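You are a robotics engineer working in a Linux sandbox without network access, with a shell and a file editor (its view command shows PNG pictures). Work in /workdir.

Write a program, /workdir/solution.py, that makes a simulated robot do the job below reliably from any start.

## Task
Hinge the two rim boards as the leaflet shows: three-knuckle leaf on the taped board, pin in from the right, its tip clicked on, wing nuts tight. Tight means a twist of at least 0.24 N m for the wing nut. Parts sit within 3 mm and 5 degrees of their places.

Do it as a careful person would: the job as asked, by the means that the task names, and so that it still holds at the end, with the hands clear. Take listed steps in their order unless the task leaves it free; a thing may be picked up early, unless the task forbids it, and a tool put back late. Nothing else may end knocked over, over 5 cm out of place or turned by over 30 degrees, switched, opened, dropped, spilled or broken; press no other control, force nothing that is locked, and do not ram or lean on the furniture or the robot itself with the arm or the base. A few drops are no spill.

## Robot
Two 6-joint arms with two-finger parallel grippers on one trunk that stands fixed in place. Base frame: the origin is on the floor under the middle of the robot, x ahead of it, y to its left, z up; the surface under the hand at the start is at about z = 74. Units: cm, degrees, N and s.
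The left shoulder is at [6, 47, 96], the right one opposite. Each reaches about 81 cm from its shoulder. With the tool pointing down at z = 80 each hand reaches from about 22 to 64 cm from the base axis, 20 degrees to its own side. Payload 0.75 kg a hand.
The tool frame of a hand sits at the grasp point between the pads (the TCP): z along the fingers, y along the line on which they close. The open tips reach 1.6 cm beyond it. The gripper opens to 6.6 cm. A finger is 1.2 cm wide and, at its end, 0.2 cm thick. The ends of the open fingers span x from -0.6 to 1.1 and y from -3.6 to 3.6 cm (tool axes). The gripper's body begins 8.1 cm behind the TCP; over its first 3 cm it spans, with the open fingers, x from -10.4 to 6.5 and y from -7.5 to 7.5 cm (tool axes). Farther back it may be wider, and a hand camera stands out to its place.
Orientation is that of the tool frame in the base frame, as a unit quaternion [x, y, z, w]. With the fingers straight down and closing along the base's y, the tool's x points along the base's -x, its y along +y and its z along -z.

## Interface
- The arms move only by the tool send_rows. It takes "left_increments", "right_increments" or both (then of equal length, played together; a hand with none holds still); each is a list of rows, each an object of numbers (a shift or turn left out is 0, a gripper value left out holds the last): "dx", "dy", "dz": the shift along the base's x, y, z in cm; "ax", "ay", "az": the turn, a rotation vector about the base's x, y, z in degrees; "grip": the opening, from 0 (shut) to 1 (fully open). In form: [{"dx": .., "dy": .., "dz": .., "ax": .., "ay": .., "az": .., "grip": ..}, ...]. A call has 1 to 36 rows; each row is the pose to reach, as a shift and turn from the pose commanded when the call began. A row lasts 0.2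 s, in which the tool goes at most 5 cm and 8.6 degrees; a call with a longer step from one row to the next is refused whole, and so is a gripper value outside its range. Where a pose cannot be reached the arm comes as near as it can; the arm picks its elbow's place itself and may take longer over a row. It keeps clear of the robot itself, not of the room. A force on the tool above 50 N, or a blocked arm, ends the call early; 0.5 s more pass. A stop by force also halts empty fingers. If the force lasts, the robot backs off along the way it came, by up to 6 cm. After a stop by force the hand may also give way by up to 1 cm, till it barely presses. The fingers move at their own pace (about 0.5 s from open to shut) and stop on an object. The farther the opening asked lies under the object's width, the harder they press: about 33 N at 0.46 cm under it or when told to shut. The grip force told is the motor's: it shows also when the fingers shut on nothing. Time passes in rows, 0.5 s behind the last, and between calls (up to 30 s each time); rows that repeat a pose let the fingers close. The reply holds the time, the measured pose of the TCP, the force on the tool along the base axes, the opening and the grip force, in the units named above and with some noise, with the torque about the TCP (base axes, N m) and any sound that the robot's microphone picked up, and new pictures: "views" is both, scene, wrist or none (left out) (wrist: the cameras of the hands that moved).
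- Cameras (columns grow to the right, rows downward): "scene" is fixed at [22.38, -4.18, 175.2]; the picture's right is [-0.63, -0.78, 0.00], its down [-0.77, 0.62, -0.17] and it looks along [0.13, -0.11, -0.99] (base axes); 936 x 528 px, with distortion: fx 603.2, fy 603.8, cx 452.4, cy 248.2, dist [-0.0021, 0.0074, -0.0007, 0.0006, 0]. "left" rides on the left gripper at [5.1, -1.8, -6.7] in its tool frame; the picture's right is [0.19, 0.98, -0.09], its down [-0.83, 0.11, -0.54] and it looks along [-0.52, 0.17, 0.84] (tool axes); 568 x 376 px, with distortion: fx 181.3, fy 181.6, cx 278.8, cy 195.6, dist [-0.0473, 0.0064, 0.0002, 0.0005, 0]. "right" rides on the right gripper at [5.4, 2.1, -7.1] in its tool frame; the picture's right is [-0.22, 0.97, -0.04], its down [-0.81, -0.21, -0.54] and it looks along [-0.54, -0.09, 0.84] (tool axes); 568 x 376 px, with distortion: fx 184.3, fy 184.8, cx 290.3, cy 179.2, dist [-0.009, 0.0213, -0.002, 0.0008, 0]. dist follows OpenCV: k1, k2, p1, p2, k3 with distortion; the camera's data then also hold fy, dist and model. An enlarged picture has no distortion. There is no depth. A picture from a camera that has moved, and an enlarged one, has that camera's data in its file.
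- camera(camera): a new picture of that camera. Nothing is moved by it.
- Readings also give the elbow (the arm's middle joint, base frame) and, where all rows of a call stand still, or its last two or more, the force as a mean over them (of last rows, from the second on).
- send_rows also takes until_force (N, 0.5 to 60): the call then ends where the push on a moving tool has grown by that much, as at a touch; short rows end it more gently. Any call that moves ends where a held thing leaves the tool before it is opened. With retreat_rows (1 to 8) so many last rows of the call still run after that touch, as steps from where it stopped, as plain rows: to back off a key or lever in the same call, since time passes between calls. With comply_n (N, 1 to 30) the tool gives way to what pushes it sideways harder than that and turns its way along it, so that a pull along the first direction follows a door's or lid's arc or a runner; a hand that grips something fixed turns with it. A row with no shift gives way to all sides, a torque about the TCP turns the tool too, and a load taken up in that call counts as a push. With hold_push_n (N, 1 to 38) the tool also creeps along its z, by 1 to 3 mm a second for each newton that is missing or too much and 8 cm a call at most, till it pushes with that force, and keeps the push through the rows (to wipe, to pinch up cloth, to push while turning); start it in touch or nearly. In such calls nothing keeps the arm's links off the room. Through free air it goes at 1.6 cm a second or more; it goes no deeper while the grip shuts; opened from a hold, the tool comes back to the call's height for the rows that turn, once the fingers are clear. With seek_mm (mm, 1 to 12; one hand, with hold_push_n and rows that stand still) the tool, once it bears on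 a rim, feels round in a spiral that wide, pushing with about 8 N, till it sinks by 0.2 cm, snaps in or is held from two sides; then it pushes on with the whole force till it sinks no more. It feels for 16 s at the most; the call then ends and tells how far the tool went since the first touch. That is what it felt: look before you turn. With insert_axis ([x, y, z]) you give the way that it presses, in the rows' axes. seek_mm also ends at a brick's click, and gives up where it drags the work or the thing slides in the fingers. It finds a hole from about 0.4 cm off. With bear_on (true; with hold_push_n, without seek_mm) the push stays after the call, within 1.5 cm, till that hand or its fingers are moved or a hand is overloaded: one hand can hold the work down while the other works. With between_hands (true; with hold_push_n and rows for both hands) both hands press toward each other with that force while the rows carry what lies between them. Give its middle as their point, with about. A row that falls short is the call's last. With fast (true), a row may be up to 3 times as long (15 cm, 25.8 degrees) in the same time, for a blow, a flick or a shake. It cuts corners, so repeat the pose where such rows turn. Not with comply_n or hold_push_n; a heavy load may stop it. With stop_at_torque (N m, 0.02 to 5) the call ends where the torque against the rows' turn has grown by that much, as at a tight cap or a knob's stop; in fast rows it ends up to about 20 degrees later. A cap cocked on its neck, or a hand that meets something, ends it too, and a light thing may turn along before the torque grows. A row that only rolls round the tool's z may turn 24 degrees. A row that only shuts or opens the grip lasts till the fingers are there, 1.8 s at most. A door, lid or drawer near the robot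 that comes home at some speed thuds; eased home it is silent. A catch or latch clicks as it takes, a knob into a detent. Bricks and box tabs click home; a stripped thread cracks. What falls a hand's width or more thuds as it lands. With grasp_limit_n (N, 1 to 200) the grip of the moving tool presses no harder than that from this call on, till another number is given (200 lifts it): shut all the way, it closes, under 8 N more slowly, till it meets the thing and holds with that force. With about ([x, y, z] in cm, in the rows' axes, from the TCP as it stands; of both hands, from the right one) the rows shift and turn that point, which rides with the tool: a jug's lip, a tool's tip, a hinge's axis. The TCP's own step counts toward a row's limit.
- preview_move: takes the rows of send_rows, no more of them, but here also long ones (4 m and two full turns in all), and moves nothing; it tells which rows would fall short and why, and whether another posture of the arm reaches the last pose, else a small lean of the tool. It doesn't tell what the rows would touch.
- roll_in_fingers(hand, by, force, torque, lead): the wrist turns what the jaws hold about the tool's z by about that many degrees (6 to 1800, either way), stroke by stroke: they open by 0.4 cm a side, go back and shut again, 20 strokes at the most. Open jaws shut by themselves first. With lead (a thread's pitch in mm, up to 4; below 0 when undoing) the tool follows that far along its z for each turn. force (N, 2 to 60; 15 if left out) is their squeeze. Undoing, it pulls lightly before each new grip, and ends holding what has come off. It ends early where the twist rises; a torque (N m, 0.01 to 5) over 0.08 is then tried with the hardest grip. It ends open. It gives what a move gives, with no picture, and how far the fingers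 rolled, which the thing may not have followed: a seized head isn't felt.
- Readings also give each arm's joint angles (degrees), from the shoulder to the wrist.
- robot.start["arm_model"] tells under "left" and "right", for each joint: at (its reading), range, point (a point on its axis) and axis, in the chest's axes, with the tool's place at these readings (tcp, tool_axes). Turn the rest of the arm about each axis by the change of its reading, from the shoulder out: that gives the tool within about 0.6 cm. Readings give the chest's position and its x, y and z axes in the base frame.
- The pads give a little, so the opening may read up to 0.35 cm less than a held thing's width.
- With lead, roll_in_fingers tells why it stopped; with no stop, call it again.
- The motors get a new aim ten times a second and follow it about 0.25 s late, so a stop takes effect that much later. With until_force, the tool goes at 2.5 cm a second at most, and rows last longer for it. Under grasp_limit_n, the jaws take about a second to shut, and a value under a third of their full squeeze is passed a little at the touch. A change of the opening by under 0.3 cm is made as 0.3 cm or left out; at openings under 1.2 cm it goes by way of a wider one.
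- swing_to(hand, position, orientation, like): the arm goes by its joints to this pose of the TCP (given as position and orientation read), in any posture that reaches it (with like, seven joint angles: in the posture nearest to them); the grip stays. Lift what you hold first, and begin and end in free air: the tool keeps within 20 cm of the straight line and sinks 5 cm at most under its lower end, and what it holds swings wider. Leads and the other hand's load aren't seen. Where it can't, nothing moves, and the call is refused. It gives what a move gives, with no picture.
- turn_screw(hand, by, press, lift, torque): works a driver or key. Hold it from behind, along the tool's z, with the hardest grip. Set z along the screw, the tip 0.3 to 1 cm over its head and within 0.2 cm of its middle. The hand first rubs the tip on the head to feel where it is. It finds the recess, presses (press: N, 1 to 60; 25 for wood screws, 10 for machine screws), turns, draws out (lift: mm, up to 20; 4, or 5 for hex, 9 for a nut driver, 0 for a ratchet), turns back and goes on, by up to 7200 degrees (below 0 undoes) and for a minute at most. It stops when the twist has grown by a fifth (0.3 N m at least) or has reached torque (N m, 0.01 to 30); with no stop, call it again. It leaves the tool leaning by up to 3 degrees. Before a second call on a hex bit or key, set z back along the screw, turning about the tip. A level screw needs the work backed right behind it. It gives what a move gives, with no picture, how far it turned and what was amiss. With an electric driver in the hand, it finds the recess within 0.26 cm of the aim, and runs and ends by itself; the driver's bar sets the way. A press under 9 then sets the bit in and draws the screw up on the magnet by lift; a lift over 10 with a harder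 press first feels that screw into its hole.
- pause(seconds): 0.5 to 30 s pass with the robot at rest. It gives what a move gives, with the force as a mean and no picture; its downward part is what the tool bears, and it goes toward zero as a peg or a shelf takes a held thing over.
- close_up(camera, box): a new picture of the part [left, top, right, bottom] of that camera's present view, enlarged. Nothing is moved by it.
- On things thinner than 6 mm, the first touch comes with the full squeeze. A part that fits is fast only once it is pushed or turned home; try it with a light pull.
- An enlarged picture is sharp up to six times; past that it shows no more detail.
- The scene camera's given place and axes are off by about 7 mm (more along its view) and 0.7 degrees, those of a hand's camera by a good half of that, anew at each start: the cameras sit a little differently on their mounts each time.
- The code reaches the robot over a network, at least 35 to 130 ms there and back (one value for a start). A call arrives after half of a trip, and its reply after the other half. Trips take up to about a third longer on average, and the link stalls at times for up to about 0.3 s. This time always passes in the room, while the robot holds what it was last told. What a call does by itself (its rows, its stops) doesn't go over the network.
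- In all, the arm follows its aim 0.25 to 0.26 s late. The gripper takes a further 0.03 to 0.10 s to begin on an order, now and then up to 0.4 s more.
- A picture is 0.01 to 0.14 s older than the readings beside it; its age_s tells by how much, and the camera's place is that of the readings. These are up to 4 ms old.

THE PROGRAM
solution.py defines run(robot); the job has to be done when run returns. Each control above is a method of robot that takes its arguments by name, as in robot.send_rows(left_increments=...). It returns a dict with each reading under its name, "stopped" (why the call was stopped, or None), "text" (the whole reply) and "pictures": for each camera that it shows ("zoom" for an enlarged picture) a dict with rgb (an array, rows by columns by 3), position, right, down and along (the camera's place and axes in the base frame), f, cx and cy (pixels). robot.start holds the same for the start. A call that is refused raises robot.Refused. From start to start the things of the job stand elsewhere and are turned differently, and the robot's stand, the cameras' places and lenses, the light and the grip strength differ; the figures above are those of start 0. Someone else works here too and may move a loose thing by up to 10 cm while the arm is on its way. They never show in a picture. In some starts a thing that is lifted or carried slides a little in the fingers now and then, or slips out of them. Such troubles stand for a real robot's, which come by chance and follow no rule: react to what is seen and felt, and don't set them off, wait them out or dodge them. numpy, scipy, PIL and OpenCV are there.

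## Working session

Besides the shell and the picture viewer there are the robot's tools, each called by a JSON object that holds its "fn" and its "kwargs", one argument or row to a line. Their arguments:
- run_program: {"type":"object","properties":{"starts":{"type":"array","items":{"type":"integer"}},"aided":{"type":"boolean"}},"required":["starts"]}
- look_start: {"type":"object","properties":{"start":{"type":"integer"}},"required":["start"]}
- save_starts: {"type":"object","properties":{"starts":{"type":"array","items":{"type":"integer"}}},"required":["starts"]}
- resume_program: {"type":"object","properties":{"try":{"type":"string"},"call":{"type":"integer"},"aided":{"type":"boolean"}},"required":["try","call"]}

Start 0 reads:
t: 0.0
left_position: [28.86, -1.61, 96.53]
left_orientation: [0.001, 1.0, 0.006, -0.004]
left_force: [-0.6, 0.4, -0.1]
left_torque: [-0.01, -0.02, -0.04]
left_gripper_width: 6.6
left_gripper_force: 0.0
left_joint angles: [64.8, 40.7, 0.0, 46.2, 0.2, 94.0, 64.6]
left_elbow: [16.3, 25.2, 114.9]
right_position: [31.83, -37.33, 105.62]
right_orientation: [-0.001, 1.0, -0.002, -0.005]
right_force: [-0.5, 0.2, 0.1]
right_torque: [-0.03, -0.07, 0.01]
right_gripper_width: 6.6
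right_gripper_force: 0.0
right_joint angles: [20.5, -15.4, 0.0, 107.1, 0.0, 88.8, 20.4]
right_elbow: [3.9, -47.8, 126.52]
chest position: [-0.01, -0.02, 96.0]
chest axes: [[1.0, 0.0, 0.0], [0.0, 1.0, 0.0], [0.0, 0.0, 1.0]]
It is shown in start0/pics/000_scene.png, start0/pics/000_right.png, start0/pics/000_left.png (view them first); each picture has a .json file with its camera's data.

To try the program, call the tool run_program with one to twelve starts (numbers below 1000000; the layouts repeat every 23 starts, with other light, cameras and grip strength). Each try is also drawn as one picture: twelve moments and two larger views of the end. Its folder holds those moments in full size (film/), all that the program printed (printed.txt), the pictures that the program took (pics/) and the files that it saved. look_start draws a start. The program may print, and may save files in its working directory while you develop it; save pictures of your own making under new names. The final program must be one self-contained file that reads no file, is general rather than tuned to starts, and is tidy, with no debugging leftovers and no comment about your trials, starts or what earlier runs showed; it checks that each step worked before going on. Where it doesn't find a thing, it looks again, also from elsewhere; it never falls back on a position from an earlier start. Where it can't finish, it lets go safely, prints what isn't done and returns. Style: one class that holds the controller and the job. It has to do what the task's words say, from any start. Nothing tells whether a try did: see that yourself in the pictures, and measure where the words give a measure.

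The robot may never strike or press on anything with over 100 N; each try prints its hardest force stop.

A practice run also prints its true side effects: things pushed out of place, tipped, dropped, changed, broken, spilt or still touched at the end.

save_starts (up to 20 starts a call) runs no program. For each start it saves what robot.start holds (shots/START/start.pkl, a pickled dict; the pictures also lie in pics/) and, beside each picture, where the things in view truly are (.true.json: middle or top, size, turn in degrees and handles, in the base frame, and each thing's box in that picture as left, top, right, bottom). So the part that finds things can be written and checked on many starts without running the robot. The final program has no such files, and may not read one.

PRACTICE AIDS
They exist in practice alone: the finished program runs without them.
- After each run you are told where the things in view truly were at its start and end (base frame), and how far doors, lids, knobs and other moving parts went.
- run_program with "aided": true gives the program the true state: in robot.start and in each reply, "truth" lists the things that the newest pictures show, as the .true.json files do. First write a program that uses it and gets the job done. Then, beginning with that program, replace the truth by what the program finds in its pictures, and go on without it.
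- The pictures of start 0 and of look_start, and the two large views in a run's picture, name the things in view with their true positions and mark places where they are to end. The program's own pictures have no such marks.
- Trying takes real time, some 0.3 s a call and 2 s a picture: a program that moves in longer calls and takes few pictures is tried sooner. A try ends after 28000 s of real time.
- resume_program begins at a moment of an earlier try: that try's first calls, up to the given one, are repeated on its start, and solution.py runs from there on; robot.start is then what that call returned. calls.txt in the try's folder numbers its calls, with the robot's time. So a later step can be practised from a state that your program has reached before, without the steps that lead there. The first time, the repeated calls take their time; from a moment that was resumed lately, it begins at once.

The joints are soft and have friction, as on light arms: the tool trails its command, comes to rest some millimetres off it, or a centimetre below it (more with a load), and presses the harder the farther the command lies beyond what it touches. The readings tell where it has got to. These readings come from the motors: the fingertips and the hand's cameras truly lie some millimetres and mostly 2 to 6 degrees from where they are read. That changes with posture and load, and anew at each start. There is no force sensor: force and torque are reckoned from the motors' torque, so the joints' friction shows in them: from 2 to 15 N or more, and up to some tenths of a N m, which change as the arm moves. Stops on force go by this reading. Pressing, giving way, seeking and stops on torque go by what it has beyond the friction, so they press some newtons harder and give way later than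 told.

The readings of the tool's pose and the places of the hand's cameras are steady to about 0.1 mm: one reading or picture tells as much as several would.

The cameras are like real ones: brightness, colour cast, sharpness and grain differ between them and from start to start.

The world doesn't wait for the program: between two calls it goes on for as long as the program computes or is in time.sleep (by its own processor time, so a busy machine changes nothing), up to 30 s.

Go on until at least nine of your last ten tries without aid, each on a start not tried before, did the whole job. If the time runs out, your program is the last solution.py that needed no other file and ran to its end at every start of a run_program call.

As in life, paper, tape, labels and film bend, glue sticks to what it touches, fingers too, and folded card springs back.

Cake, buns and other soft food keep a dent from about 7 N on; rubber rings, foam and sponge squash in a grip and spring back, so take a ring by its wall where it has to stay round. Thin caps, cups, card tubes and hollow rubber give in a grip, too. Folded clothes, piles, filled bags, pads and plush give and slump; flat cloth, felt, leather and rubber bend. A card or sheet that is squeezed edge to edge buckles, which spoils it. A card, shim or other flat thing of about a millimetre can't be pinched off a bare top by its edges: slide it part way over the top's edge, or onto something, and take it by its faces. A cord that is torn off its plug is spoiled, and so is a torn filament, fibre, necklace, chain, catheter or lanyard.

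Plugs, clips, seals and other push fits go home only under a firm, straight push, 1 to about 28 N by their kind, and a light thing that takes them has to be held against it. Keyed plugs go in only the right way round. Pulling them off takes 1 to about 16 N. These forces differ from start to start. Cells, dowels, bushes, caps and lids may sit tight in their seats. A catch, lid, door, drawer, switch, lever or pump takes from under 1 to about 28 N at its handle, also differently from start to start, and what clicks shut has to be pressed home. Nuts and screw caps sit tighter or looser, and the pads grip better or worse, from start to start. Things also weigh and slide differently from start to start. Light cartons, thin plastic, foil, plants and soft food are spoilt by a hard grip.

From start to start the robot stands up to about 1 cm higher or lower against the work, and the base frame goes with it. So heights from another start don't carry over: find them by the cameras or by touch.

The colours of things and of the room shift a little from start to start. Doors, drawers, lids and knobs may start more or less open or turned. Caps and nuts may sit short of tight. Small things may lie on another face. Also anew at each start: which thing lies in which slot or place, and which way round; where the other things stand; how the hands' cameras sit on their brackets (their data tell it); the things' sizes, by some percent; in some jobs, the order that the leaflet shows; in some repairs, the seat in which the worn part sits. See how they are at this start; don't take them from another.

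```bash
cd /workdir && ls -laR . | head -50 && cat start0/pics/*.json; nproc; free -g; python3 -V
```

```text
.:
total 16
drwxr-xr-x  4 agent agent 4096 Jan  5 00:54 .
drwxr-xr-x 22 root  root  4096 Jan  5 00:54 ..
drwxr-xr-x  2 agent agent 4096 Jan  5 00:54 pics
drwxr-xr-x  3 agent agent 4096 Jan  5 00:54 start0

./pics:
total 8
drwxr-xr-x 2 agent agent 4096 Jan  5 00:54 .
drwxr-xr-x 4 agent agent 4096 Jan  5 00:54 ..

./start0:
total 12
drwxr-xr-x 3 agent agent 4096 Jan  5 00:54 .
drwxr-xr-x 4 agent agent 4096 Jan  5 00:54 ..
drwxr-xr-x 2 agent agent 4096 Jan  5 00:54 pics

./start0/pics:
total 1424
drwxr-xr-x 2 agent agent   4096 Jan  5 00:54 .
drwxr-xr-x 3 agent agent   4096 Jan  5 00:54 ..
-rw-r--r-- 1 agent agent    271 Jan  1  1970 000_left.json
-rw-r--r-- 1 agent agent 311055 Jan  1  1970 000_left.png
-rw-r--r-- 1 agent agent    275 Jan  1  1970 000_right.json
-rw-r--r-- 1 agent agent 325691 Jan  1  1970 000_right.png
-rw-r--r-- 1 agent agent    275 Jan  1  1970 000_scene.json
-rw-r--r-- 1 agent agent 798279 Jan  1  1970 000_scene.png
{"position": [23.8, -3.24, 103.22], "right": [-0.186, 0.9777, 0.0977], "down": [0.8402, 0.1067, 0.5317], "along": [0.5094, 0.1809, -0.8413], "f": 181.3, "cx": 278.8, "cy": 195.6, "fy": 181.6, "dist": [-0.0473, 0.0064, 0.0002, 0.0005, 0], "model": "radial", "age_s": 0.11}{"position": [26.42, -35.19, 113.03], "right": [0.2189, 0.9752, 0.0311], "down": [0.8204, -0.2013, 0.5353], "along": [0.5283, -0.0916, -0.8441], "f": 184.3, "cx": 290.3, "cy": 179.2, "fy": 184.8, "dist": [-0.009, 0.0213, -0.002, 0.0008, 0], "model": "radial", "age_s": 0.107}{"position": [22.38, -4.18, 175.2], "right": [-0.6266, -0.7793, 0.0], "down": [-0.7678, 0.6173, -0.1714], "along": [0.1336, -0.1074, -0.9852], "f": 603.2, "cx": 452.4, "cy": 248.2, "fy": 603.8, "dist":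 [-0.0021, 0.0074, -0.0007, 0.0006, 0], "model": "radial", "age_s": 0.112}2
               total        used        free      shared  buff/cache   available
Mem:               3           0           3           0           0           3
Swap:              0           0           0
Python 3.13.15
```

View /workdir/start0/pics/000_scene.png

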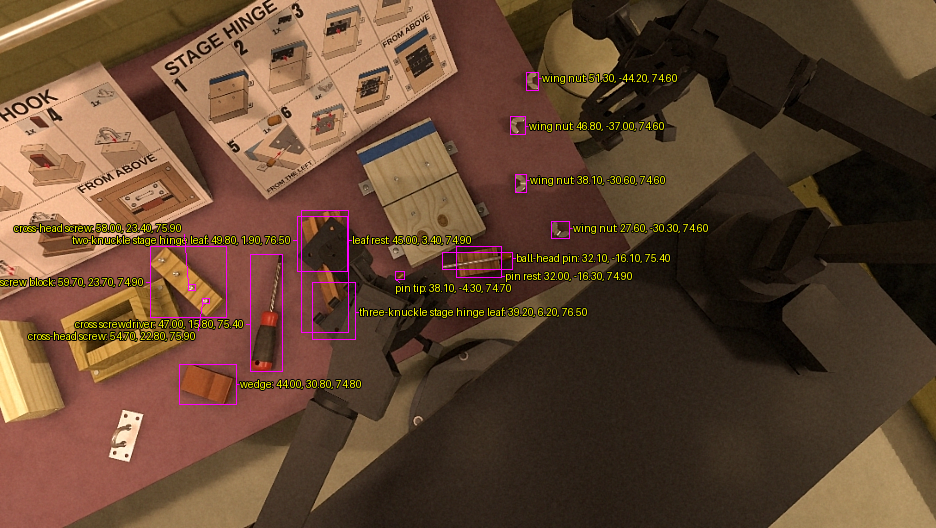

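View /workdir/start0/pics/000_right.png

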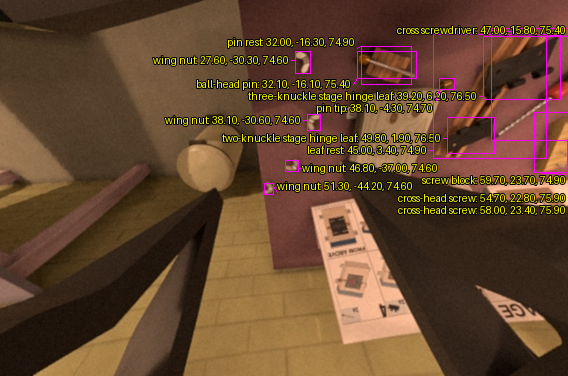

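View /workdir/start0/pics/000_left.png

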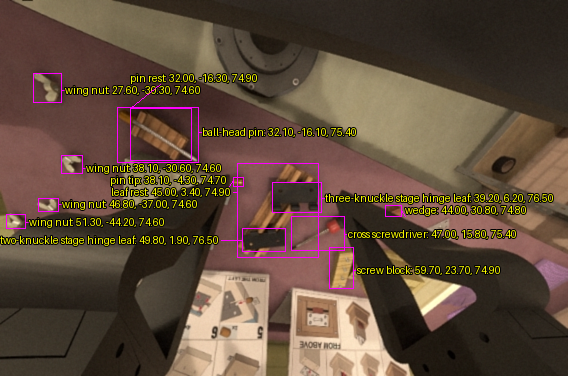

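{"fn": "save_starts", "kwargs": {
  "starts": [0,1,2,3,4,5,6,7,8,9,10,11]
}}

```text
shots/0: start.pkl, pics/000_scene.true.json, pics/000_right.true.json, pics/000_left.true.json
shots/1: start.pkl, pics/000_scene.true.json, pics/000_right.true.json, pics/000_left.true.json
shots/2: start.pkl, pics/000_scene.true.json, pics/000_right.true.json, pics/000_left.true.json
shots/3: start.pkl, pics/000_scene.true.json, pics/000_right.true.json, pics/000_left.true.json
shots/4: start.pkl, pics/000_scene.true.json, pics/000_right.true.json, pics/000_left.true.json
shots/5: start.pkl, pics/000_scene.true.json, pics/000_right.true.json, pics/000_left.true.json
shots/6: start.pkl, pics/000_scene.true.json, pics/000_right.true.json, pics/000_left.true.json
shots/7: start.pkl, pics/000_scene.true.json, pics/000_right.true.json, pics/000_left.true.json
shots/8: start.pkl, pics/000_scene.true.json, pics/000_right.true.json, pics/000_left.true.json
shots/9: start.pkl, pics/000_scene.true.json, pics/000_right.true.json, pics/000_left.true.json
shots/10: start.pkl, pics/000_scene.true.json, pics/000_right.true.json, pics/000_left.true.json
shots/11: start.pkl, pics/000_scene.true.json, pics/000_right.true.json, pics/000_left.true.json
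```

{"fn": "look_start", "kwargs": {
  "start": 1
}}

```text
t: 0.0
left_position: [33.43, 11.86, 104.68]
left_orientation: [0.0, 1.0, 0.006, -0.004]
left_force: [0.4, -0.3, 0.1]
left_torque: [0.0, -0.01, -0.02]
left_gripper_width: 6.61
left_gripper_force: 0.1
left_joint angles: [52.0, 18.0, 0.0, 68.2, 0.0, 94.6, 52.0]
left_elbow: [15.2, 35.2, 122.72]
right_position: [31.62, -15.97, 104.48]
right_orientation: [-0.001, 1.0, -0.004, -0.004]
right_force: [0.2, -0.5, 0.5]
right_torque: [0.03, -0.01, -0.01]
right_gripper_width: 6.61
right_gripper_force: 0.1
right_joint angles: [50.5, 8.8, 0.0, 81.7, 0.0, 90.2, 50.3]
right_elbow: [12.7, -38.9, 124.7]
chest position: [-0.0, -0.02, 96.02]
chest axes: [[1.0, 0.0, 0.0], [0.0, 1.0, 0.0], [0.0, 0.0, 1.0]]
pictures: runs/002_start1/pics/000_scene.png, runs/002_start1/pics/000_right.png, runs/002_start1/pics/000_left.png
```

```bash
cd /workdir && ls -R shots/0 runs; cat shots/0/pics/000_scene.true.json; python3 -c "
import pickle
d=pickle.load(open('shots/0/start.pkl','rb'))
for k,v in d.items():
    if k!='pictures': print(k,v)
for k,v in d['pictures'].items(): print(k,{a:(b if a!='rgb' else b.shape) for a,b in v.items()})
"; pip list 2>/dev/null
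```

```text
runs:
002_start1

runs/002_start1:
pics

runs/002_start1/pics:
000_left.json
000_left.png
000_right.json
000_right.png
000_scene.json
000_scene.png

shots/0:
pics
start.pkl

shots/0/pics:
000_left.json
000_left.png
000_left.true.json
000_right.json
000_right.png
000_right.true.json
000_scene.json
000_scene.png
000_scene.true.json
{"time_s": 0.0, "things": [{"name": "three-knuckle stage hinge leaf", "centre": [39.2, 6.2, 76.5], "size": [8.8, 5.5, 1.5], "yaw": 98.0, "tilt": 0, "foot_top_z": [75.8, 77.3], "box": [312, 282, 355, 339]}, {"name": "two-knuckle stage hinge leaf", "centre": [49.8, 1.9, 76.5], "size": [8.8, 5.5, 1.5], "yaw": 103.0, "tilt": 0, "foot_top_z": [75.8, 77.3], "box": [297, 216, 347, 271]}, {"name": "ball-head pin", "centre": [32.1, -16.1, 75.4], "size": [1.5, 1.5, 11.6], "yaw": -29.0, "tilt": 90, "foot_top_z": [74.5, 76.3], "box": [442, 252, 512, 269]}, {"name": "pin tip", "centre": [38.1, -4.3, 74.7], "size": [1.5, 1.5, 1.8], "yaw": 93.0, "tilt": 90, "foot_top_z": [73.9, 75.4], "box": [395, 271, 404, 279]}, {"name": "wing nut", "centre": [38.1, -30.6, 74.6], "size": [3.2, 1.2, 1.8], "yaw": 141.0, "tilt": 90, "foot_top_z": [73.9, 75.2], "box": [515, 174, 526, 192]}, {"name": "wing nut", "centre": [27.6, -30.3, 74.6], "size": [3.2, 1.2, 1.8], "yaw": 11.0, "tilt": 90, "foot_top_z": [73.9, 75.2], "box": [551, 221, 569, 238]}, {"name": "wing nut", "centre": [46.8, -37.0, 74.6], "size": [3.2, 1.2, 1.8], "yaw": -66.0, "tilt": 90, "foot_top_z": [73.9, 75.2], "box": [510, 116, 525, 134]}, {"name": "wing nut", "centre": [51.3, -44.2, 74.6], "size": [3.2, 1.2, 1.8], "yaw": -33.0, "tilt": 90, "foot_top_z": [73.9, 75.2], "box": [526, 72, 538, 90]}, {"name": "pin rest", "centre": [32.0, -16.3, 74.9], "size": [6.9, 3.9, 1.9], "yaw": -119.0, "tilt": 0, "foot_top_z":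 [73.9, 75.8], "box": [456, 246, 501, 277]}, {"name": "leaf rest", "centre": [45.0, 3.4, 74.9], "size": [6.8, 21.5, 1.9], "yaw": -110.0, "tilt": 0, "foot_top_z": [73.9, 75.8], "box": [301, 210, 348, 332]}, {"name": "cross screwdriver", "centre": [47.0, 15.8, 75.4], "size": [19.4, 3.2, 2.9], "yaw": -44.0, "tilt": 0, "foot_top_z": [73.9, 76.9], "handles": [[43.2, 19.5, 75.4]], "box": [250, 254, 282, 371]}, {"name": "cross-head screw", "centre": [54.7, 22.8, 75.9], "size": [0.9, 0.9, 2.3], "yaw": -79.0, "tilt": 0, "foot_top_z": [74.7, 77.0], "box": [202, 298, 209, 303]}, {"name": "wedge", "centre": [44.0, 30.8, 74.8], "size": [4.2, 1.7, 8.1], "yaw": -55.0, "tilt": 90, "foot_top_z": [73.9, 75.6], "box": [179, 364, 236, 404]}, {"name": "cross-head screw", "centre": [58.0, 23.4, 75.9], "size": [0.9, 0.9, 2.3], "yaw": -79.0, "tilt": 0, "foot_top_z": [74.7, 77.0], "box": [188, 284, 195, 290]}, {"name": "screw block", "centre": [59.7, 23.7, 74.9], "size": [3.8, 13.3, 1.9], "yaw": -79.0, "tilt": 0, "foot_top_z": [73.9, 75.9], "box": [150, 246, 226, 317]}]}stopped None
text t: 0.0
left_position: [28.86, -1.61, 96.53]
left_orientation: [0.001, 1.0, 0.006, -0.004]
left_force: [-0.6, 0.4, -0.1]
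left_torque: [-0.01, -0.02, -0.04]
left_gripper_width: 6.6
left_gripper_force: 0.0
left_joint angles: [64.8, 40.7, 0.0, 46.2, 0.2, 94.0, 64.6]
left_elbow: [16.3, 25.2, 114.9]
right_position: [31.83, -37.33, 105.62]
right_orientation: [-0.001, 1.0, -0.002, -0.005]
right_force: [-0.5, 0.2, 0.1]
right_torque: [-0.03, -0.07, 0.01]
right_gripper_width: 6.6
right_gripper_force: 0.0
right_joint angles: [20.5, -15.4, 0.0, 107.1, 0.0, 88.8, 20.4]
right_elbow: [3.9, -47.8, 126.52]
chest position: [-0.01, -0.02, 96.0]
chest axes: [[1.0, 0.0, 0.0], [0.0, 1.0, 0.0], [0.0, 0.0, 1.0]]
t 0.0
left_position [28.86, -1.61, 96.53]
left_orientation [0.001, 1.0, 0.006, -0.004]
left_force [-0.6, 0.4, -0.1]
left_torque [-0.01, -0.02, -0.04]
left_gripper_width 6.6
left_gripper_force 0.0
left_joint angles [64.8, 40.7, 0.0, 46.2, 0.2, 94.0, 64.6]
left_elbow [16.3, 25.2, 114.9]
right_position [31.83, -37.33, 105.62]
right_orientation [-0.001, 1.0, -0.002, -0.005]
right_force [-0.5, 0.2, 0.1]
right_torque [-0.03, -0.07, 0.01]
right_gripper_width 6.6
right_gripper_force 0.0
right_joint angles [20.5, -15.4, 0.0, 107.1, 0.0, 88.8, 20.4]
right_elbow [3.9, -47.8, 126.52]
chest position [-0.01, -0.02, 96.0]
chest axes [[1.0, 0.0, 0.0], [0.0, 1.0, 0.0], [0.0, 0.0, 1.0]]
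arm_model {'left': {'at': [64.75, 40.69, 0.0, 46.17, 0.16, 94.04, 64.59], 'range': [[-175.0, 175.0], [-104.0, 70.0], [0.0, 0.0], [2.0, 178.0], [-175.0, 175.0], [-105.0, 126.0], [-175.0, 175.0]], 'point': [[6.0, 47.0, -4.8], [6.0, 47.0, 0.0], [6.0, 47.0, 0.0], [16.27, 25.22, 18.86], [24.79, 7.16, 19.96], [29.04, -1.87, 20.51], [28.95, -1.73, 10.03]], 'axis': [[0.0, 0.0, -1.0], [0.9045, 0.4265, 0.0], [0.0, 0.0, 0.0], [0.9045, 0.4265, 0.0], [-0.4259, 0.9031, -0.0548], [0.9045, 0.4264, -0.0028], [0.0092, -0.0131, 0.9999]], 'slides': [False, False, False, False, False, False, False], 'tcp': [28.87, -1.61, 0.54], 'tool_axes': [[-1.0, 0.0022, 0.0084], [0.0023, 0.9999, 0.013], [-0.0084, 0.0131, -0.9999]]}, 'right': {'at': [20.55, -15.38, 0.0, 107.14, 0.0, 88.8, 20.37], 'range': [[-175.0, 175.0], [-104.0, 70.0], [0.0, 0.0], [2.0, 178.0], [-175.0, 175.0], [-105.0, 126.0], [-175.0, 175.0]], 'point': [[6.0, -47.0, -4.81], [6.0, -47.0, 0.0], [6.0, -47.0, 0.0], [3.92, -47.78, 30.5], [22.64, -40.76, 29.89], [32.0, -37.25, 29.59], [31.91, -37.29, 19.11]], 'axis': [[0.0, 0.0, 1.0], [-0.351, 0.9364, 0.0], [0.0, 0.0, 0.0], [-0.351, 0.9364, 0.0], [0.9359, 0.3509, -0.0306], [-0.351, 0.9364, 0.0], [-0.0091, -0.0034, -1.0]], 'slides': [False, False, False, False, False, False, False], 'tcp': [31.83, -37.32, 9.61], 'tool_axes': [[-1.0, -0.0023, 0.0083], [-0.0024, 1.0, -0.0034], [-0.0083, -0.0034, -1.0]]}}
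scene {'position': array([ 22.38,  -4.18, 175.2 ]), 'right': array([-0.6266, -0.7793,  0.    ]), 'down': array([-0.7678,  0.6173, -0.1714]), 'along': array([ 0.1336, -0.1074, -0.9852]), 'f': 603.2, 'cx': 452.4, 'cy': 248.2, 'fy': 603.8, 'dist': array([-0.0021,  0.0074, -0.0007,  0.0006,  0.    ]), 'model': 'radial', 'age_s': 0.112, 'rgb': (528, 936, 3)}
right {'position': array([ 26.42, -35.19, 113.03]), 'right': array([0.2189, 0.9752, 0.0311]), 'down': array([ 0.8204, -0.2013,  0.5353]), 'along': array([ 0.5283, -0.0916, -0.8441]), 'f': 184.3, 'cx': 290.3, 'cy': 179.2, 'fy': 184.8, 'dist': array([-0.009 ,  0.0213, -0.002 ,  0.0008,  0.    ]), 'model': 'radial', 'age_s': 0.107, 'rgb': (376, 568, 3)}
left {'position': array([ 23.8 ,  -3.24, 103.22]), 'right': array([-0.186 ,  0.9777,  0.0977]), 'down': array([0.8402, 0.1067, 0.5317]), 'along': array([ 0.5094,  0.1809, -0.8413]), 'f': 181.3, 'cx': 278.8, 'cy': 195.6, 'fy': 181.6, 'dist': array([-0.0473,  0.0064,  0.0002,  0.0005,  0.    ]), 'model': 'radial', 'age_s': 0.11, 'rgb': (376, 568, 3)}
```

View /workdir/runs/002_start1/pics/000_scene.png

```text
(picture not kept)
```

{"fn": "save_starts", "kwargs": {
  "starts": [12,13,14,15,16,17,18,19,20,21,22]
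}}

```text
shots/12: start.pkl, pics/000_scene.true.json, pics/000_right.true.json, pics/000_left.true.json
shots/13: start.pkl, pics/000_scene.true.json, pics/000_right.true.json, pics/000_left.true.json
shots/14: start.pkl, pics/000_scene.true.json, pics/000_right.true.json, pics/000_left.true.json
shots/15: start.pkl, pics/000_scene.true.json, pics/000_right.true.json, pics/000_left.true.json
shots/16: start.pkl, pics/000_scene.true.json, pics/000_right.true.json, pics/000_left.true.json
shots/17: start.pkl, pics/000_scene.true.json, pics/000_right.true.json, pics/000_left.true.json
shots/18: start.pkl, pics/000_scene.true.json, pics/000_right.true.json, pics/000_left.true.json
shots/19: start.pkl, pics/000_scene.true.json, pics/000_right.true.json, pics/000_left.true.json
shots/20: start.pkl, pics/000_scene.true.json, pics/000_right.true.json, pics/000_left.true.json
shots/21: start.pkl, pics/000_scene.true.json, pics/000_right.true.json, pics/000_left.true.json
shots/22: start.pkl, pics/000_scene.true.json, pics/000_right.true.json, pics/000_left.true.json
```

```bash
cd /workdir && mkdir -p dev && python3 -c "
import pickle,cv2,numpy as np,json
ims=[]
for s in range(23):
    d=pickle.load(open(f'shots/{s}/start.pkl','rb'))
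    im=d['pictures']['scene']['rgb'][:,:,::-1].copy()
    print(s,im.shape,d['pictures']['scene']['position'],d['pictures']['scene']['along'],d['pictures']['scene']['f'],d['left_position'],d['right_position'],d['pictures']['left']['rgb'].shape,d['pictures']['left']['f'])
    im=cv2.resize(im,(936,528))
    cv2.putText(im,str(s),(10,510),0,1.5,(0,255,255),3)
    ims.append(im)
ims.append(ims[0]*0)
for k in range(4):
    g=ims[k*6:k*6+6]
    cv2.imwrite(f'dev/m{k}.jpg',np.vstack([np.hstack(g[i:i+2]) for i in (0,2,4)]))
"
python3 -c "
import json
for s in range(23):
    T={}
    for c in ('scene','left','right'):
        for t in json.load(open(f'/workdir/shots/{s}/pics/000_{c}.true.json'))['things']:
            T[(t['name'],tuple(t['centre']))]=t
    print('--',s)
    for k,t in T.items():
        if any(w in t['name'] for w in ('stage hinge leaf','pin','wing','leaf rest')): print('  ',t['name'][:10],*t['centre'],'|',*t['size'],'|',t['yaw'],t['tilt'])
" > dev/all.txt; head -66 dev/all.txt
```

```text
0 (528, 936, 3) [ 22.38  -4.18 175.2 ] [ 0.1336 -0.1074 -0.9852] 603.2 [28.86, -1.61, 96.53] [31.83, -37.33, 105.62] (376, 568, 3) 181.3
1 (528, 936, 3) [  1.83   1.44 165.31] [ 0.3646  0.0594 -0.9293] 603.3 [33.43, 11.86, 104.68] [31.62, -15.97, 104.48] (376, 568, 3) 212.1
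2 (528, 936, 3) [ 19.75   5.86 172.84] [ 0.14    0.0606 -0.9883] 493.3 [38.27, 25.73, 104.62] [33.94, -9.82, 97.41] (376, 568, 3) 191.6
3 (528, 936, 3) [  5.38 -94.22 157.13] [ 0.2837  0.7807 -0.5569] 738.2 [32.22, 14.65, 106.22] [36.77, -19.87, 103.7] (376, 568, 3) 175.2
4 (528, 936, 3) [ 27.81  11.7  173.09] [ 0.138  -0.0577 -0.9887] 556.9 [38.03, 17.36, 99.36] [32.62, -13.72, 99.47] (376, 568, 3) 192.6
5 (528, 936, 3) [ 15.77  -3.72 172.23] [ 0.1839  0.083  -0.9794] 571.8 [37.07, 19.47, 102.85] [32.18, -14.92, 105.53] (376, 568, 3) 164.9
6 (528, 936, 3) [ 31.79   7.62 175.55] [ 0.1999 -0.0059 -0.9798] 542.2 [33.28, 12.14, 104.16] [40.97, -26.78, 103.54] (376, 568, 3) 240.8
7 (528, 936, 3) [ 26.95  15.35 173.05] [ 0.1643 -0.0779 -0.9833] 642.2 [36.35, 20.63, 100.59] [34.41, -8.07, 96.51] (376, 568, 3) 174.4
8 (528, 936, 3) [  2.3   11.19 171.34] [ 0.3835 -0.0864 -0.9195] 621.0 [37.36, 18.81, 101.75] [33.28, -12.02, 102.38] (376, 568, 3) 242.2
9 (528, 936, 3) [ 31.91  -1.9  175.06] [ 0.1111  0.1346 -0.9847] 581.4 [35.91, 21.46, 102.76] [33.45, -11.54, 100.68] (376, 568, 3) 190.8
10 (528, 936, 3) [ 23.36  14.61 173.54] [ 0.1196 -0.0985 -0.9879] 534.8 [32.39, 14.44, 100.35] [27.92, -8.02, 106.87] (376, 568, 3) 232.5
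11 (528, 936, 3) [ 30.98  14.91 173.98] [ 0.1364 -0.2094 -0.9683] 730.9 [28.18, 7.01, 105.81] [36.84, -19.84, 100.05] (376, 568, 3) 168.7
12 (528, 936, 3) [ 29.09   4.77 174.74] [ 0.1844 -0.0509 -0.9815] 595.5 [34.54, 7.91, 102.93] [34.76, -23.19, 106.17] (376, 568, 3) 168.8
13 (528, 936, 3) [ 11.14   2.82 170.01] [ 0.272   0.0429 -0.9613] 509.3 [31.98, 15.28, 105.68] [33.62, -10.98, 101.31] (376, 568, 3) 197.4
14 (528, 936, 3) [  5.98  -1.83 169.51] [ 0.3339  0.0828 -0.939 ] 548.0 [31.25, 16.78, 104.95] [33.13, -12.59, 105.22] (376, 568, 3) 182.3
15 (528, 936, 3) [ 23.33   8.15 176.4 ] [ 0.1564  0.0336 -0.9871] 552.3 [30.37, 18.38, 107.15] [28.39, -5.88, 105.77] (376, 568, 3) 184.6
16 (528, 936, 3) [ 20.42  16.39 171.19] [ 0.1599 -0.3253 -0.932 ] 639.4 [35.17, 4.05, 100.21] [29.37, -19.79, 109.65] (376, 568, 3) 194.9
17 (528, 936, 3) [  9.43   1.49 208.4 ] [ 0.2298 -0.1132 -0.9666] 709.4 [35.37, -0.62, 97.55] [37.48, -37.59, 110.29] (376, 568, 3) 290.6
18 (528, 936, 3) [ 16.41 -31.07 166.22] [ 0.303   0.2363 -0.9232] 709.4 [35.36, 1.19, 97.22] [39.38, -35.44, 102.62] (376, 568, 3) 176.3
19 (528, 936, 3) [ 19.92  17.57 172.09] [ 0.2608 -0.1712 -0.9501] 636.5 [27.38, 9.58, 106.93] [31.92, -15.39, 106.39] (376, 568, 3) 189.8
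20 (528, 936, 3) [ 32.83   1.12 171.14] [ 0.1916 -0.1807 -0.9647] 702.4 [28.23, 6.95, 107.46] [33.29, -25.35, 108.95] (376, 568, 3) 183.5
21 (528, 936, 3) [ 23.02   7.29 171.07] [ 0.148  -0.0357 -0.9883] 609.0 [33.51, 11.47, 99.94] [35.93, -21.32, 103.76] (376, 568, 3) 202.6
22 (528, 936, 3) [ 23.25   8.49 171.83] [ 0.1048 -0.1202 -0.9872] 551.0 [27.95, 7.73, 108.72] [36.56, -20.37, 101.63] (376, 568, 3) 228.6
-- 0
   three-knuc 39.2 6.2 76.5 | 8.8 5.5 1.5 | 98.0 0
   two-knuckl 49.8 1.9 76.5 | 8.8 5.5 1.5 | 103.0 0
   ball-head  32.1 -16.1 75.4 | 1.5 1.5 11.6 | -29.0 90
   pin tip 38.1 -4.3 74.7 | 1.5 1.5 1.8 | 93.0 90
   wing nut 38.1 -30.6 74.6 | 3.2 1.2 1.8 | 141.0 90
   wing nut 27.6 -30.3 74.6 | 3.2 1.2 1.8 | 11.0 90
   wing nut 46.8 -37.0 74.6 | 3.2 1.2 1.8 | -66.0 90
   wing nut 51.3 -44.2 74.6 | 3.2 1.2 1.8 | -33.0 90
   pin rest 32.0 -16.3 74.9 | 6.9 3.9 1.9 | -119.0 0
   leaf rest 45.0 3.4 74.9 | 6.8 21.5 1.9 | -110.0 0
-- 1
   three-knuc 43.2 21.3 76.7 | 9.1 5.7 1.5 | -55.0 0
   two-knuckl 55.3 18.2 76.7 | 9.1 5.7 1.5 | 89.0 0
   ball-head  29.5 -1.2 75.7 | 1.5 1.5 12.0 | -4.0 90
   pin tip 35.8 11.2 75.1 | 1.5 1.5 1.8 | -10.0 0
   wing nut 30.2 -11.8 74.8 | 3.3 1.3 1.8 | 17.0 90
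   wing nut 35.1 -18.7 74.8 | 3.3 1.3 1.8 | 77.0 90
   wing nut 40.1 -9.8 74.8 | 3.3 1.3 1.8 | -75.0 90
   wing nut 39.3 -22.1 74.8 | 3.3 1.3 1.8 | -93.0 90
   pin rest 29.4 -1.5 75.1 | 7.1 4.1 1.9 | -94.0 0
   leaf rest 49.5 19.5 75.1 | 6.6 22.3 1.8 | -108.0 0
-- 2
   three-knuc 36.2 27.8 77.1 | 9.5 6.0 1.6 | -88.0 0
   two-knuckl 48.0 29.9 77.1 | 9.5 6.0 1.6 | 164.0 0
   ball-head  29.4 -0.1 76.1 | 1.6 1.6 12.5 | -21.0 90
   pin tip 26.1 17.3 75.3 | 1.6 1.6 1.9 | -171.0 90
   wing nut 37.9 -1.4 75.1 | 3.5 1.3 1.9 | -22.0 90
   wing nut 35.2 -9.8 75.1 | 3.5 1.3 1.9 | 27.0 90
   wing nut 55.5 1.5 75.1 | 3.5 1.3 1.9 | -161.0 90
   wing nut 50.6 -6.1 75.1 | 3.5 1.3 1.9 | 97.0 90
   pin rest 29.3 -0.3 75.5 | 7.4 4.3 2.0 | -111.0 0
   leaf rest 41.6 29.2 75.4 | 7.0 22.3 1.8 | -80.0 0
-- 3
   three-knuc 36.3 24.9 76.8 | 8.5 5.4 1.4 | -56.0 0
   two-knuckl 46.2 27.0 76.8 | 8.5 5.4 1.4 | 76.0 0
   ball-head  40.4 -15.1 75.8 | 1.4 1.4 11.3 | 1.0 90
   pin tip 35.9 5.9 75.1 | 1.4 1.4 1.7 | 147.0 90
   wing nut 50.2 -16.9 75.0 | 3.1 1.2 1.7 | -45.0 90
   wing nut 32.1 -9.4 75.2 | 3.1 1.2 1.7 | -50.0 0
   wing nut 59.3 -9.6 75.0 | 3.1 1.2 1.7 | 49.0 90
   wing nut 64.7 -19.3 75.0 | 3.1 1.2 1.7 | 33.0 90
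   pin rest 40.4 -15.4 75.3 | 6.7 3.8 1.8 | -89.0 0
   leaf rest 41.4 25.7 75.2 | 6.7 20.9 1.7 | -84.0 0
-- 4
   three-knuc 37.6 21.8 75.6 | 8.7 5.5 1.4 | -68.0 0
   two-knuckl 46.6 24.6 75.6 | 8.7 5.5 1.4 | 72.0 0
   ball-head  37.7 -6.4 74.6 | 1.5 1.5 11.4 | -5.0 90
   pin tip 33.7 13.9 73.9 | 1.5 1.5 1.8 | 91.0 90
   wing nut 44.0 -4.0 73.8 | 3.2 1.2 1.8 | 3.0 90
   wing nut 36.5 -15.5 73.8 | 3.2 1.2 1.8 | 7.0 90
   wing nut 51.5 -5.0 74.1 | 3.2 1.2 1.8 | 16.0 0
   wing nut 63.3 -5.2 73.8 | 3.2 1.2 1.8 | -14.0 90
   leaf rest 42.9 23.6 74.0 | 6.5 21.1 1.7 | -76.0 0
   pin rest 37.6 -6.7 74.1 | 6.8 3.9 1.9 | -95.0 0
-- 5
   three-knuc 37.5 22.4 75.8 | 8.9 5.6 1.5 | -153.0 0
   two-knuckl 49.2 22.7 75.8 | 8.9 5.6 1.5 | 95.0 0
   ball-head  28.3 -3.5 74.7 | 1.5 1.5 11.7 | -170.0 90
   pin tip 29.6 12.0 73.9 | 1.5 1.5 1.8 | 0.0 90
   wing nut 35.7 -15.5 73.8 | 3.2 1.3 1.8 | -77.0 90
   wing nut 25.6 -13.2 73.8 | 3.2 1.3 1.8 | 174.0 90
   wing nut 45.4 -3.2 73.8 | 3.2 1.3 1.8 | 45.0 90
   wing nut 53.8 -17.8 73.8 | 3.2 1.3 1.8 | -165.0 90
   leaf rest 42.6 22.4 74.1 | 7.3 22.2 1.9 | -85.0 0
   pin rest 28.4 -3.7 74.1 | 7.0 4.0 1.9 | -80.0 0
```

View /workdir/dev/m0.jpg

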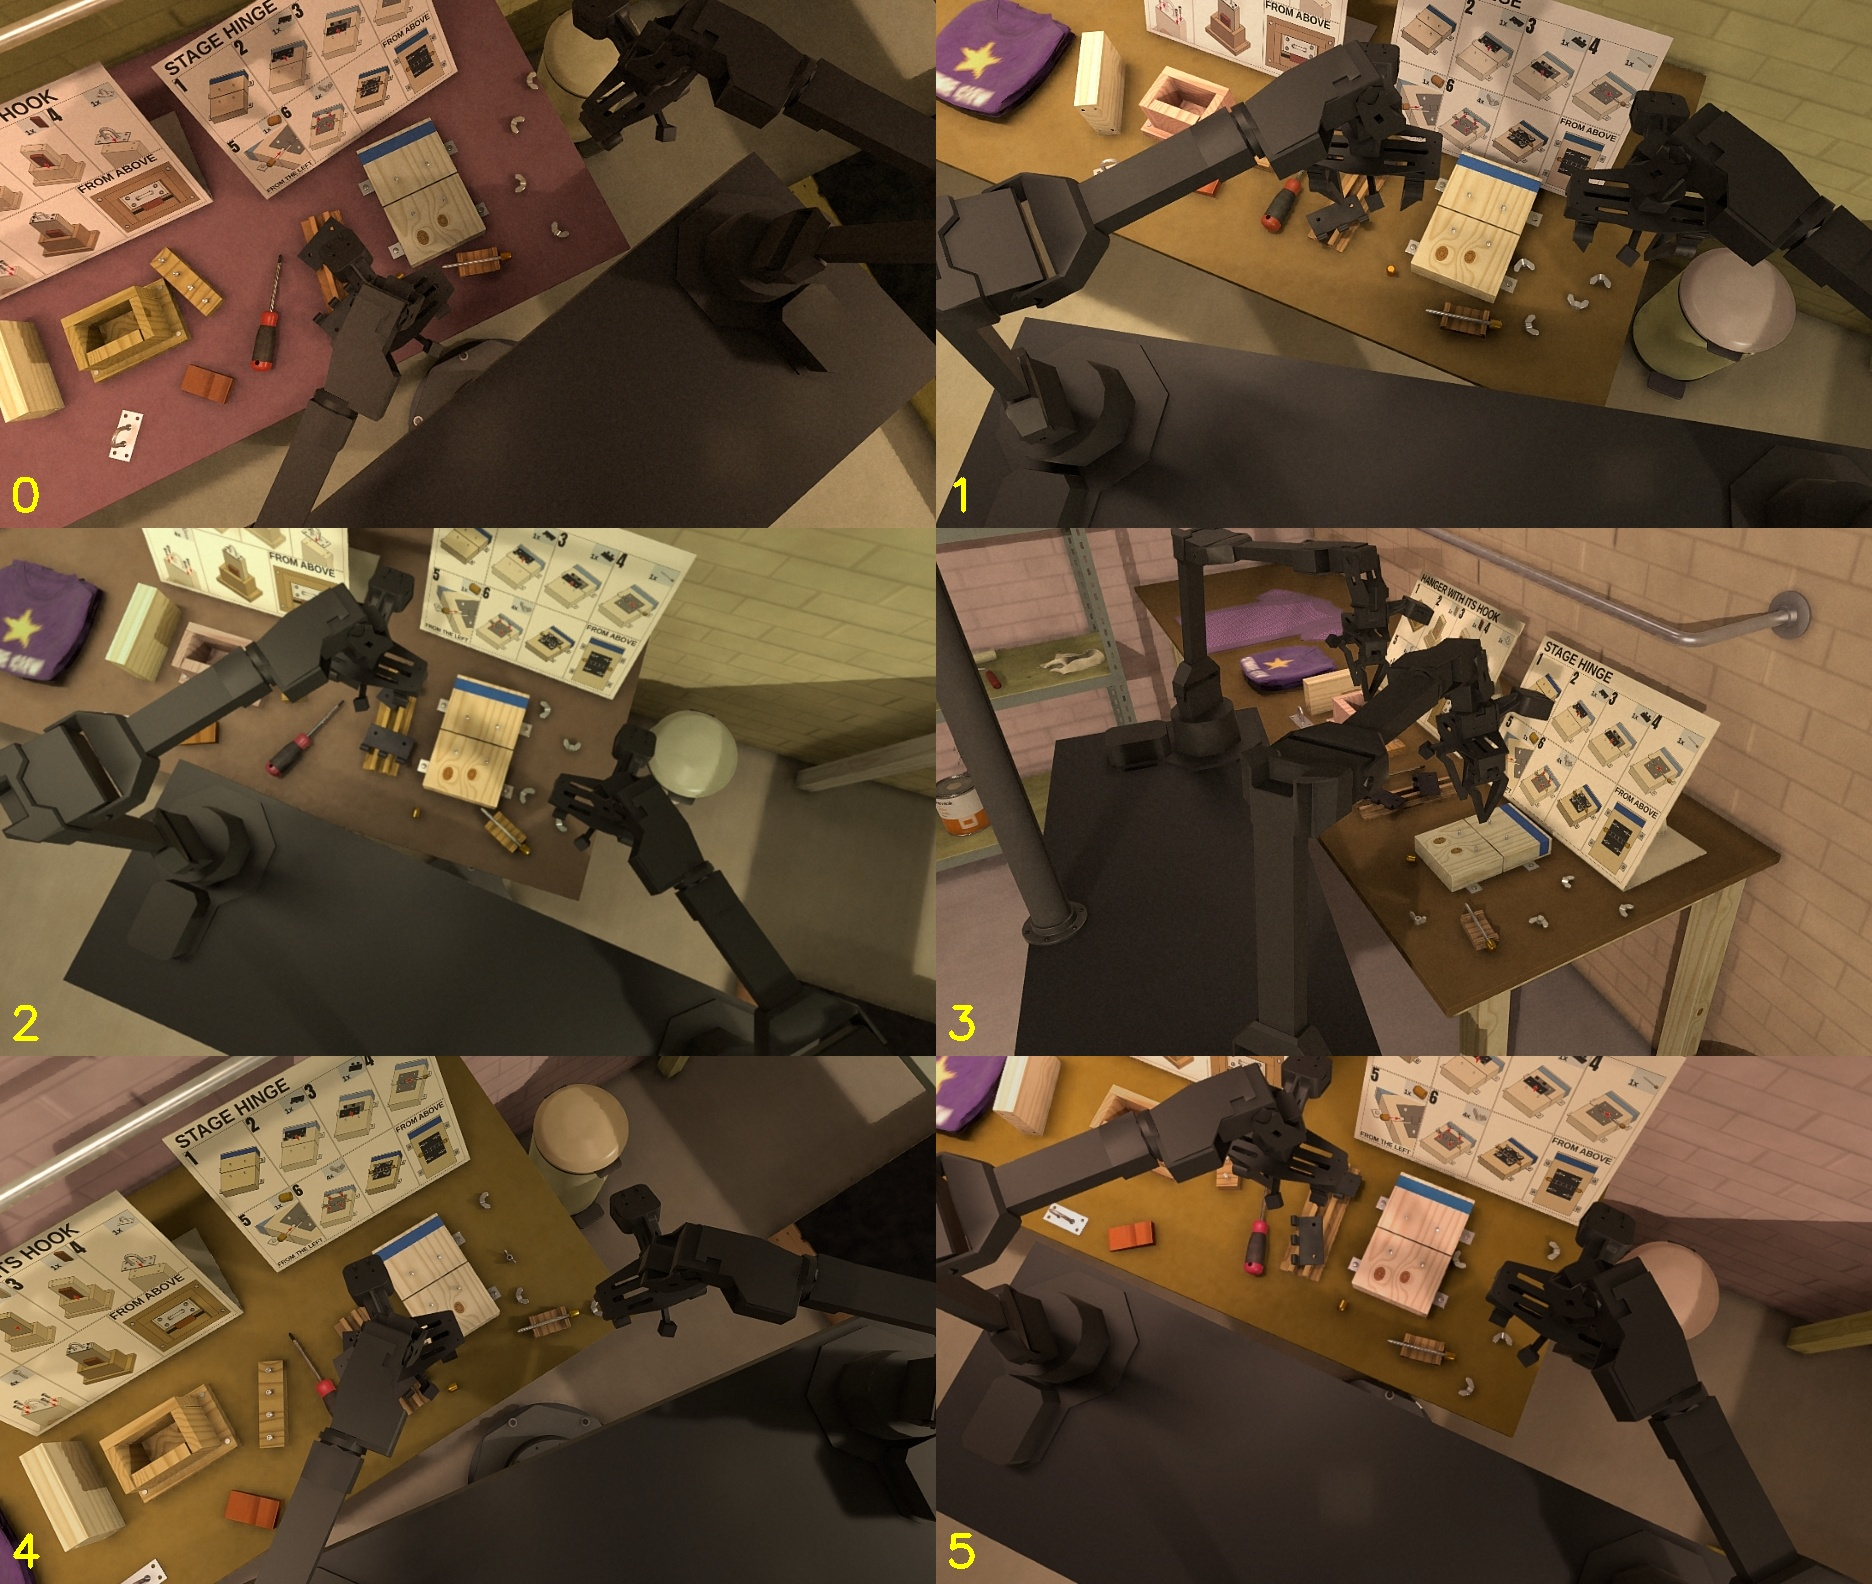

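```bash
cd /workdir && tail -n +67 dev/all.txt | grep -v rest | awk '{printf "%s%s", ($1=="--"?"\n":" ;"), $0}' | sed -E 's/\|[^|;]*\|/|/g; s/  +/ /g; s/wing nut/N/g; s/three-knuc/L3/g; s/two-knuckl/L2/g; s/ball-head/P/g; s/pin tip/T/g'
python3 -c "
import cv2,numpy as np
a=[cv2.resize(cv2.imread(f'dev/m{k}.jpg'),None,fx=.5,fy=.5,interpolation=cv2.INTER_AREA) for k in (1,2,3)]
a.append(a[0]*0)
cv2.imwrite('dev/m.jpg',np.vstack([np.hstack(a[:2]),np.hstack(a[2:])]))
"
cat > solution.py <<'E'
import numpy as np, pickle
def run(robot):
    s=robot.start
    rows=lambda d,n:[dict(dx=d[0]*(i+1)/n,dy=d[1]*(i+1)/n,dz=d[2]*(i+1)/n) for i in range(n)]
    l=np.array([30,45,110])-s['left_position']; r=np.array([30,-50,110])-s['right_position']
    o=robot.send_rows(left_increments=rows(l,16),right_increments=rows(r,16),views='scene')
    print(o['text']); print([k for k in o])
    print(o.get('truth'))
    for b in [(150,0,330,110),(290,0,470,110),(210,90,390,200),(330,20,470,120),(345,110,505,275),(290,205,365,280),(290,275,365,350),(435,240,520,285),(380,260,420,290),(540,215,580,245)]:
        o=robot.close_up(camera='scene',box=list(b))
        print(o['text']); z=o['pictures']['zoom']; print({k:(v if k!='rgb' else v.shape) for k,v in z.items()})
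E
```

```text
-- 6 ; L3 55.7 19.6 77.3 | 22.0 0 ; L2 65.4 9.7 77.3 | -78.0 0 ; P 38.6 1.9 76.3 | -10.0 90 ; T 54.9 8.5 75.5 | 44.0 90 ; N 50.5 -14.8 75.4 | 139.0 90 ; N 41.6 -22.1 75.4 | 169.0 90 ; N 52.9 -19.9 75.4 | -121.0 90 ; N 55.3 -24.3 75.4 | -74.0 90
-- 7 ; L3 42.7 21.1 76.4 | 87.0 0 ; L2 52.9 22.5 76.4 | 102.0 0 ; P 33.4 2.8 75.3 | 48.0 90 ; T 31.8 20.8 74.7 | 94.0 0 ; N 43.8 -6.4 74.5 | -24.0 90 ; N 60.4 -8.2 74.5 | -112.0 90 ; N 53.3 -3.7 74.5 | -39.0 90 ; N 44.8 -12.7 74.5 | -171.0 90
-- 8 ; L3 35.0 25.6 77.1 | -102.0 0 ; L2 46.4 25.2 77.1 | 76.0 0 ; P 32.2 0.8 76.1 | -14.0 90 ; T 28.1 -8.3 75.4 | 118.0 90 ; N 47.3 -10.9 75.3 | -45.0 90 ; N 33.3 -8.9 75.3 | -75.0 90 ; N 41.9 -5.3 75.5 | -168.0 90 ; N 40.6 -10.9 75.3 | -20.0 90
-- 9 ; L3 41.6 27.0 76.5 | -70.0 0 ; L2 55.0 27.4 76.5 | -149.0 0 ; P 36.8 1.5 75.5 | -161.0 90 ; T 34.2 17.6 74.8 | 178.0 90 ; N 44.7 -3.6 74.6 | 170.0 90 ; N 47.6 -9.0 74.6 | 120.0 90 ; N 59.6 -10.0 74.6 | 112.0 90 ; N 66.0 -13.7 74.6 | 104.0 90
-- 10 ; L3 29.7 20.9 76.7 | 1.0 0 ; L2 41.6 19.0 76.7 | 61.0 0 ; P 31.4 -6.1 75.6 | -13.0 90 ; T 30.1 4.1 74.8 | -66.0 90 ; N 38.7 -4.6 74.7 | 126.0 90 ; N 41.6 -15.4 74.7 | -167.0 90 ; N 43.9 -4.0 74.7 | 129.0 90 ; N 56.4 -13.0 74.7 | -39.0 90
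-- 11 ; L3 42.8 12.8 76.5 | 101.0 0 ; L2 52.8 20.3 76.5 | -63.0 0 ; P 32.2 -12.2 75.5 | -176.0 90 ; T 33.6 4.6 74.9 | -140.0 0 ; N 39.1 -9.4 74.6 | 30.0 90 ; N 47.7 -19.7 74.6 | -180.0 90 ; N 54.3 -13.9 74.6 | 160.0 90 ; N 43.4 -17.1 74.6 | -89.0 90
-- 12 ; L3 55.6 16.9 77.2 | -131.0 0 ; L2 67.2 16.4 77.2 | 83.0 0 ; P 37.4 -13.0 76.2 | -6.0 90 ; T 46.0 7.1 75.6 | -65.0 0 ; N 49.1 -16.9 75.4 | -118.0 90 ; N 41.7 -24.3 75.4 | -6.0 90 ; N 56.0 -14.1 75.4 | 40.0 90 ; N 60.1 -30.0 75.4 | -174.0 90
-- 13 ; L3 42.5 23.4 75.6 | 150.0 0 ; L2 53.1 22.2 75.6 | 126.0 0 ; P 28.6 -0.1 74.5 | -6.0 90 ; T 34.2 15.4 73.8 | -32.0 90 ; N 31.8 -10.9 73.7 | -165.0 90 ; N 32.1 -17.5 73.7 | 22.0 90 ; N 58.4 -10.2 73.7 | 66.0 90 ; N 40.7 -22.3 73.7 | 104.0 90
-- 14 ; L3 41.7 23.0 77.0 | -45.0 0 ; L2 52.6 25.4 77.0 | -66.0 0 ; P 32.0 -8.8 75.9 | -172.0 90 ; T 29.7 6.2 75.3 | -151.0 0 ; N 36.8 -0.7 75.0 | 55.0 90 ; N 41.3 -17.4 75.0 | 75.0 90 ; N 57.4 -9.2 75.0 | 166.0 90 ; N 47.1 -12.4 75.0 | -123.0 90
-- 15 ; L3 37.7 30.5 76.5 | -173.0 0 ; L2 50.6 31.5 76.5 | 79.0 0 ; P 32.1 9.8 75.6 | -17.0 90 ; T 28.9 20.8 74.8 | -105.0 90 ; N 39.4 -3.5 74.7 | 165.0 90 ; N 34.0 -2.5 74.7 | 171.0 90 ; N 44.9 -1.5 74.7 | -127.0 90 ; N 47.6 -8.7 74.7 | -17.0 90
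-- 16 ; L3 46.8 13.5 76.4 | 95.0 0 ; L2 60.4 11.8 76.4 | -77.0 0 ; P 29.8 -19.4 75.5 | -10.0 90 ; T 38.9 -6.8 74.7 | 169.0 90 ; N 36.7 -18.3 74.5 | -164.0 90 ; N 46.0 -34.1 74.5 | -23.0 90 ; N 48.5 -20.4 74.5 | 51.0 90 ; N 43.9 -25.1 74.5 | -4.0 90
-- 17 ; L3 43.7 9.5 77.4 | 72.0 0 ; L2 53.5 6.8 77.4 | -72.0 0 ; P 26.9 -14.8 76.4 | -8.0 90 ; T 29.6 6.1 75.6 | -57.0 90 ; N 31.3 -23.0 75.5 | -5.0 90 ; N 25.7 -33.2 75.5 | 14.0 90 ; N 38.9 -27.5 75.5 | -92.0 90 ; N 48.1 -33.6 75.5 | -64.0 90
-- 18 ; L3 48.9 5.2 77.1 | -155.0 0 ; L2 60.1 1.8 77.1 | -144.0 0 ; P 35.4 -15.4 76.2 | 21.0 90 ; T 35.0 -7.5 75.6 | 119.0 0 ; N 49.3 -23.7 75.4 | 172.0 90 ; N 32.8 -27.7 75.4 | -42.0 90 ; N 46.0 -19.0 75.4 | 149.0 90 ; N 47.5 -33.8 75.4 | 91.0 90
-- 19 ; L3 49.1 18.9 75.9 | 57.0 0 ; L2 58.0 17.2 75.9 | -113.0 0 ; P 37.7 -5.6 74.8 | 6.0 90 ; T 42.4 12.4 74.0 | -8.0 90 ; N 35.1 -17.4 73.9 | -48.0 90 ; N 47.5 -13.2 73.9 | 81.0 90 ; N 56.8 -19.5 73.9 | -81.0 90 ; N 49.8 -22.5 73.9 | 131.0 90
-- 20 ; L3 53.4 14.7 76.2 | -100.0 0 ; L2 64.9 13.7 76.2 | 86.0 0 ; P 38.1 -18.6 75.2 | 14.0 90 ; T 42.3 6.4 74.6 | 109.0 0 ; N 48.7 -20.4 74.4 | 46.0 90 ; N 40.4 -29.4 74.4 | -60.0 90 ; N 53.2 -14.3 74.4 | 126.0 90 ; N 51.5 -27.6 74.4 | 55.0 90
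-- 21 ; L3 47.9 21.3 75.5 | 89.0 0 ; L2 58.0 17.4 75.5 | 77.0 0 ; P 29.1 -11.3 74.5 | 5.0 90 ; T 37.1 0.6 73.8 | -83.0 90 ; N 39.1 -13.6 73.7 | 115.0 90 ; N 52.5 -17.5 73.7 | -117.0 90 ; N 48.5 -10.7 73.7 | -129.0 90 ; N 43.6 -16.9 73.7 | 179.0 90
-- 22 ; L3 37.2 18.5 76.3 | 91.0 0 ; L2 48.9 19.6 76.3 | 73.0 0 ; P 31.7 -19.8 75.2 | 158.0 90 ; T 31.8 2.9 74.6 | 147.0 0 ; N 33.1 -7.7 74.4 | -141.0 90 ; N 39.6 -19.0 74.4 | -98.0 90 ; N 44.9 -12.4 74.4 | -87.0 90 ; N 46.4 -17.1 74.4 | -97.0 90
```

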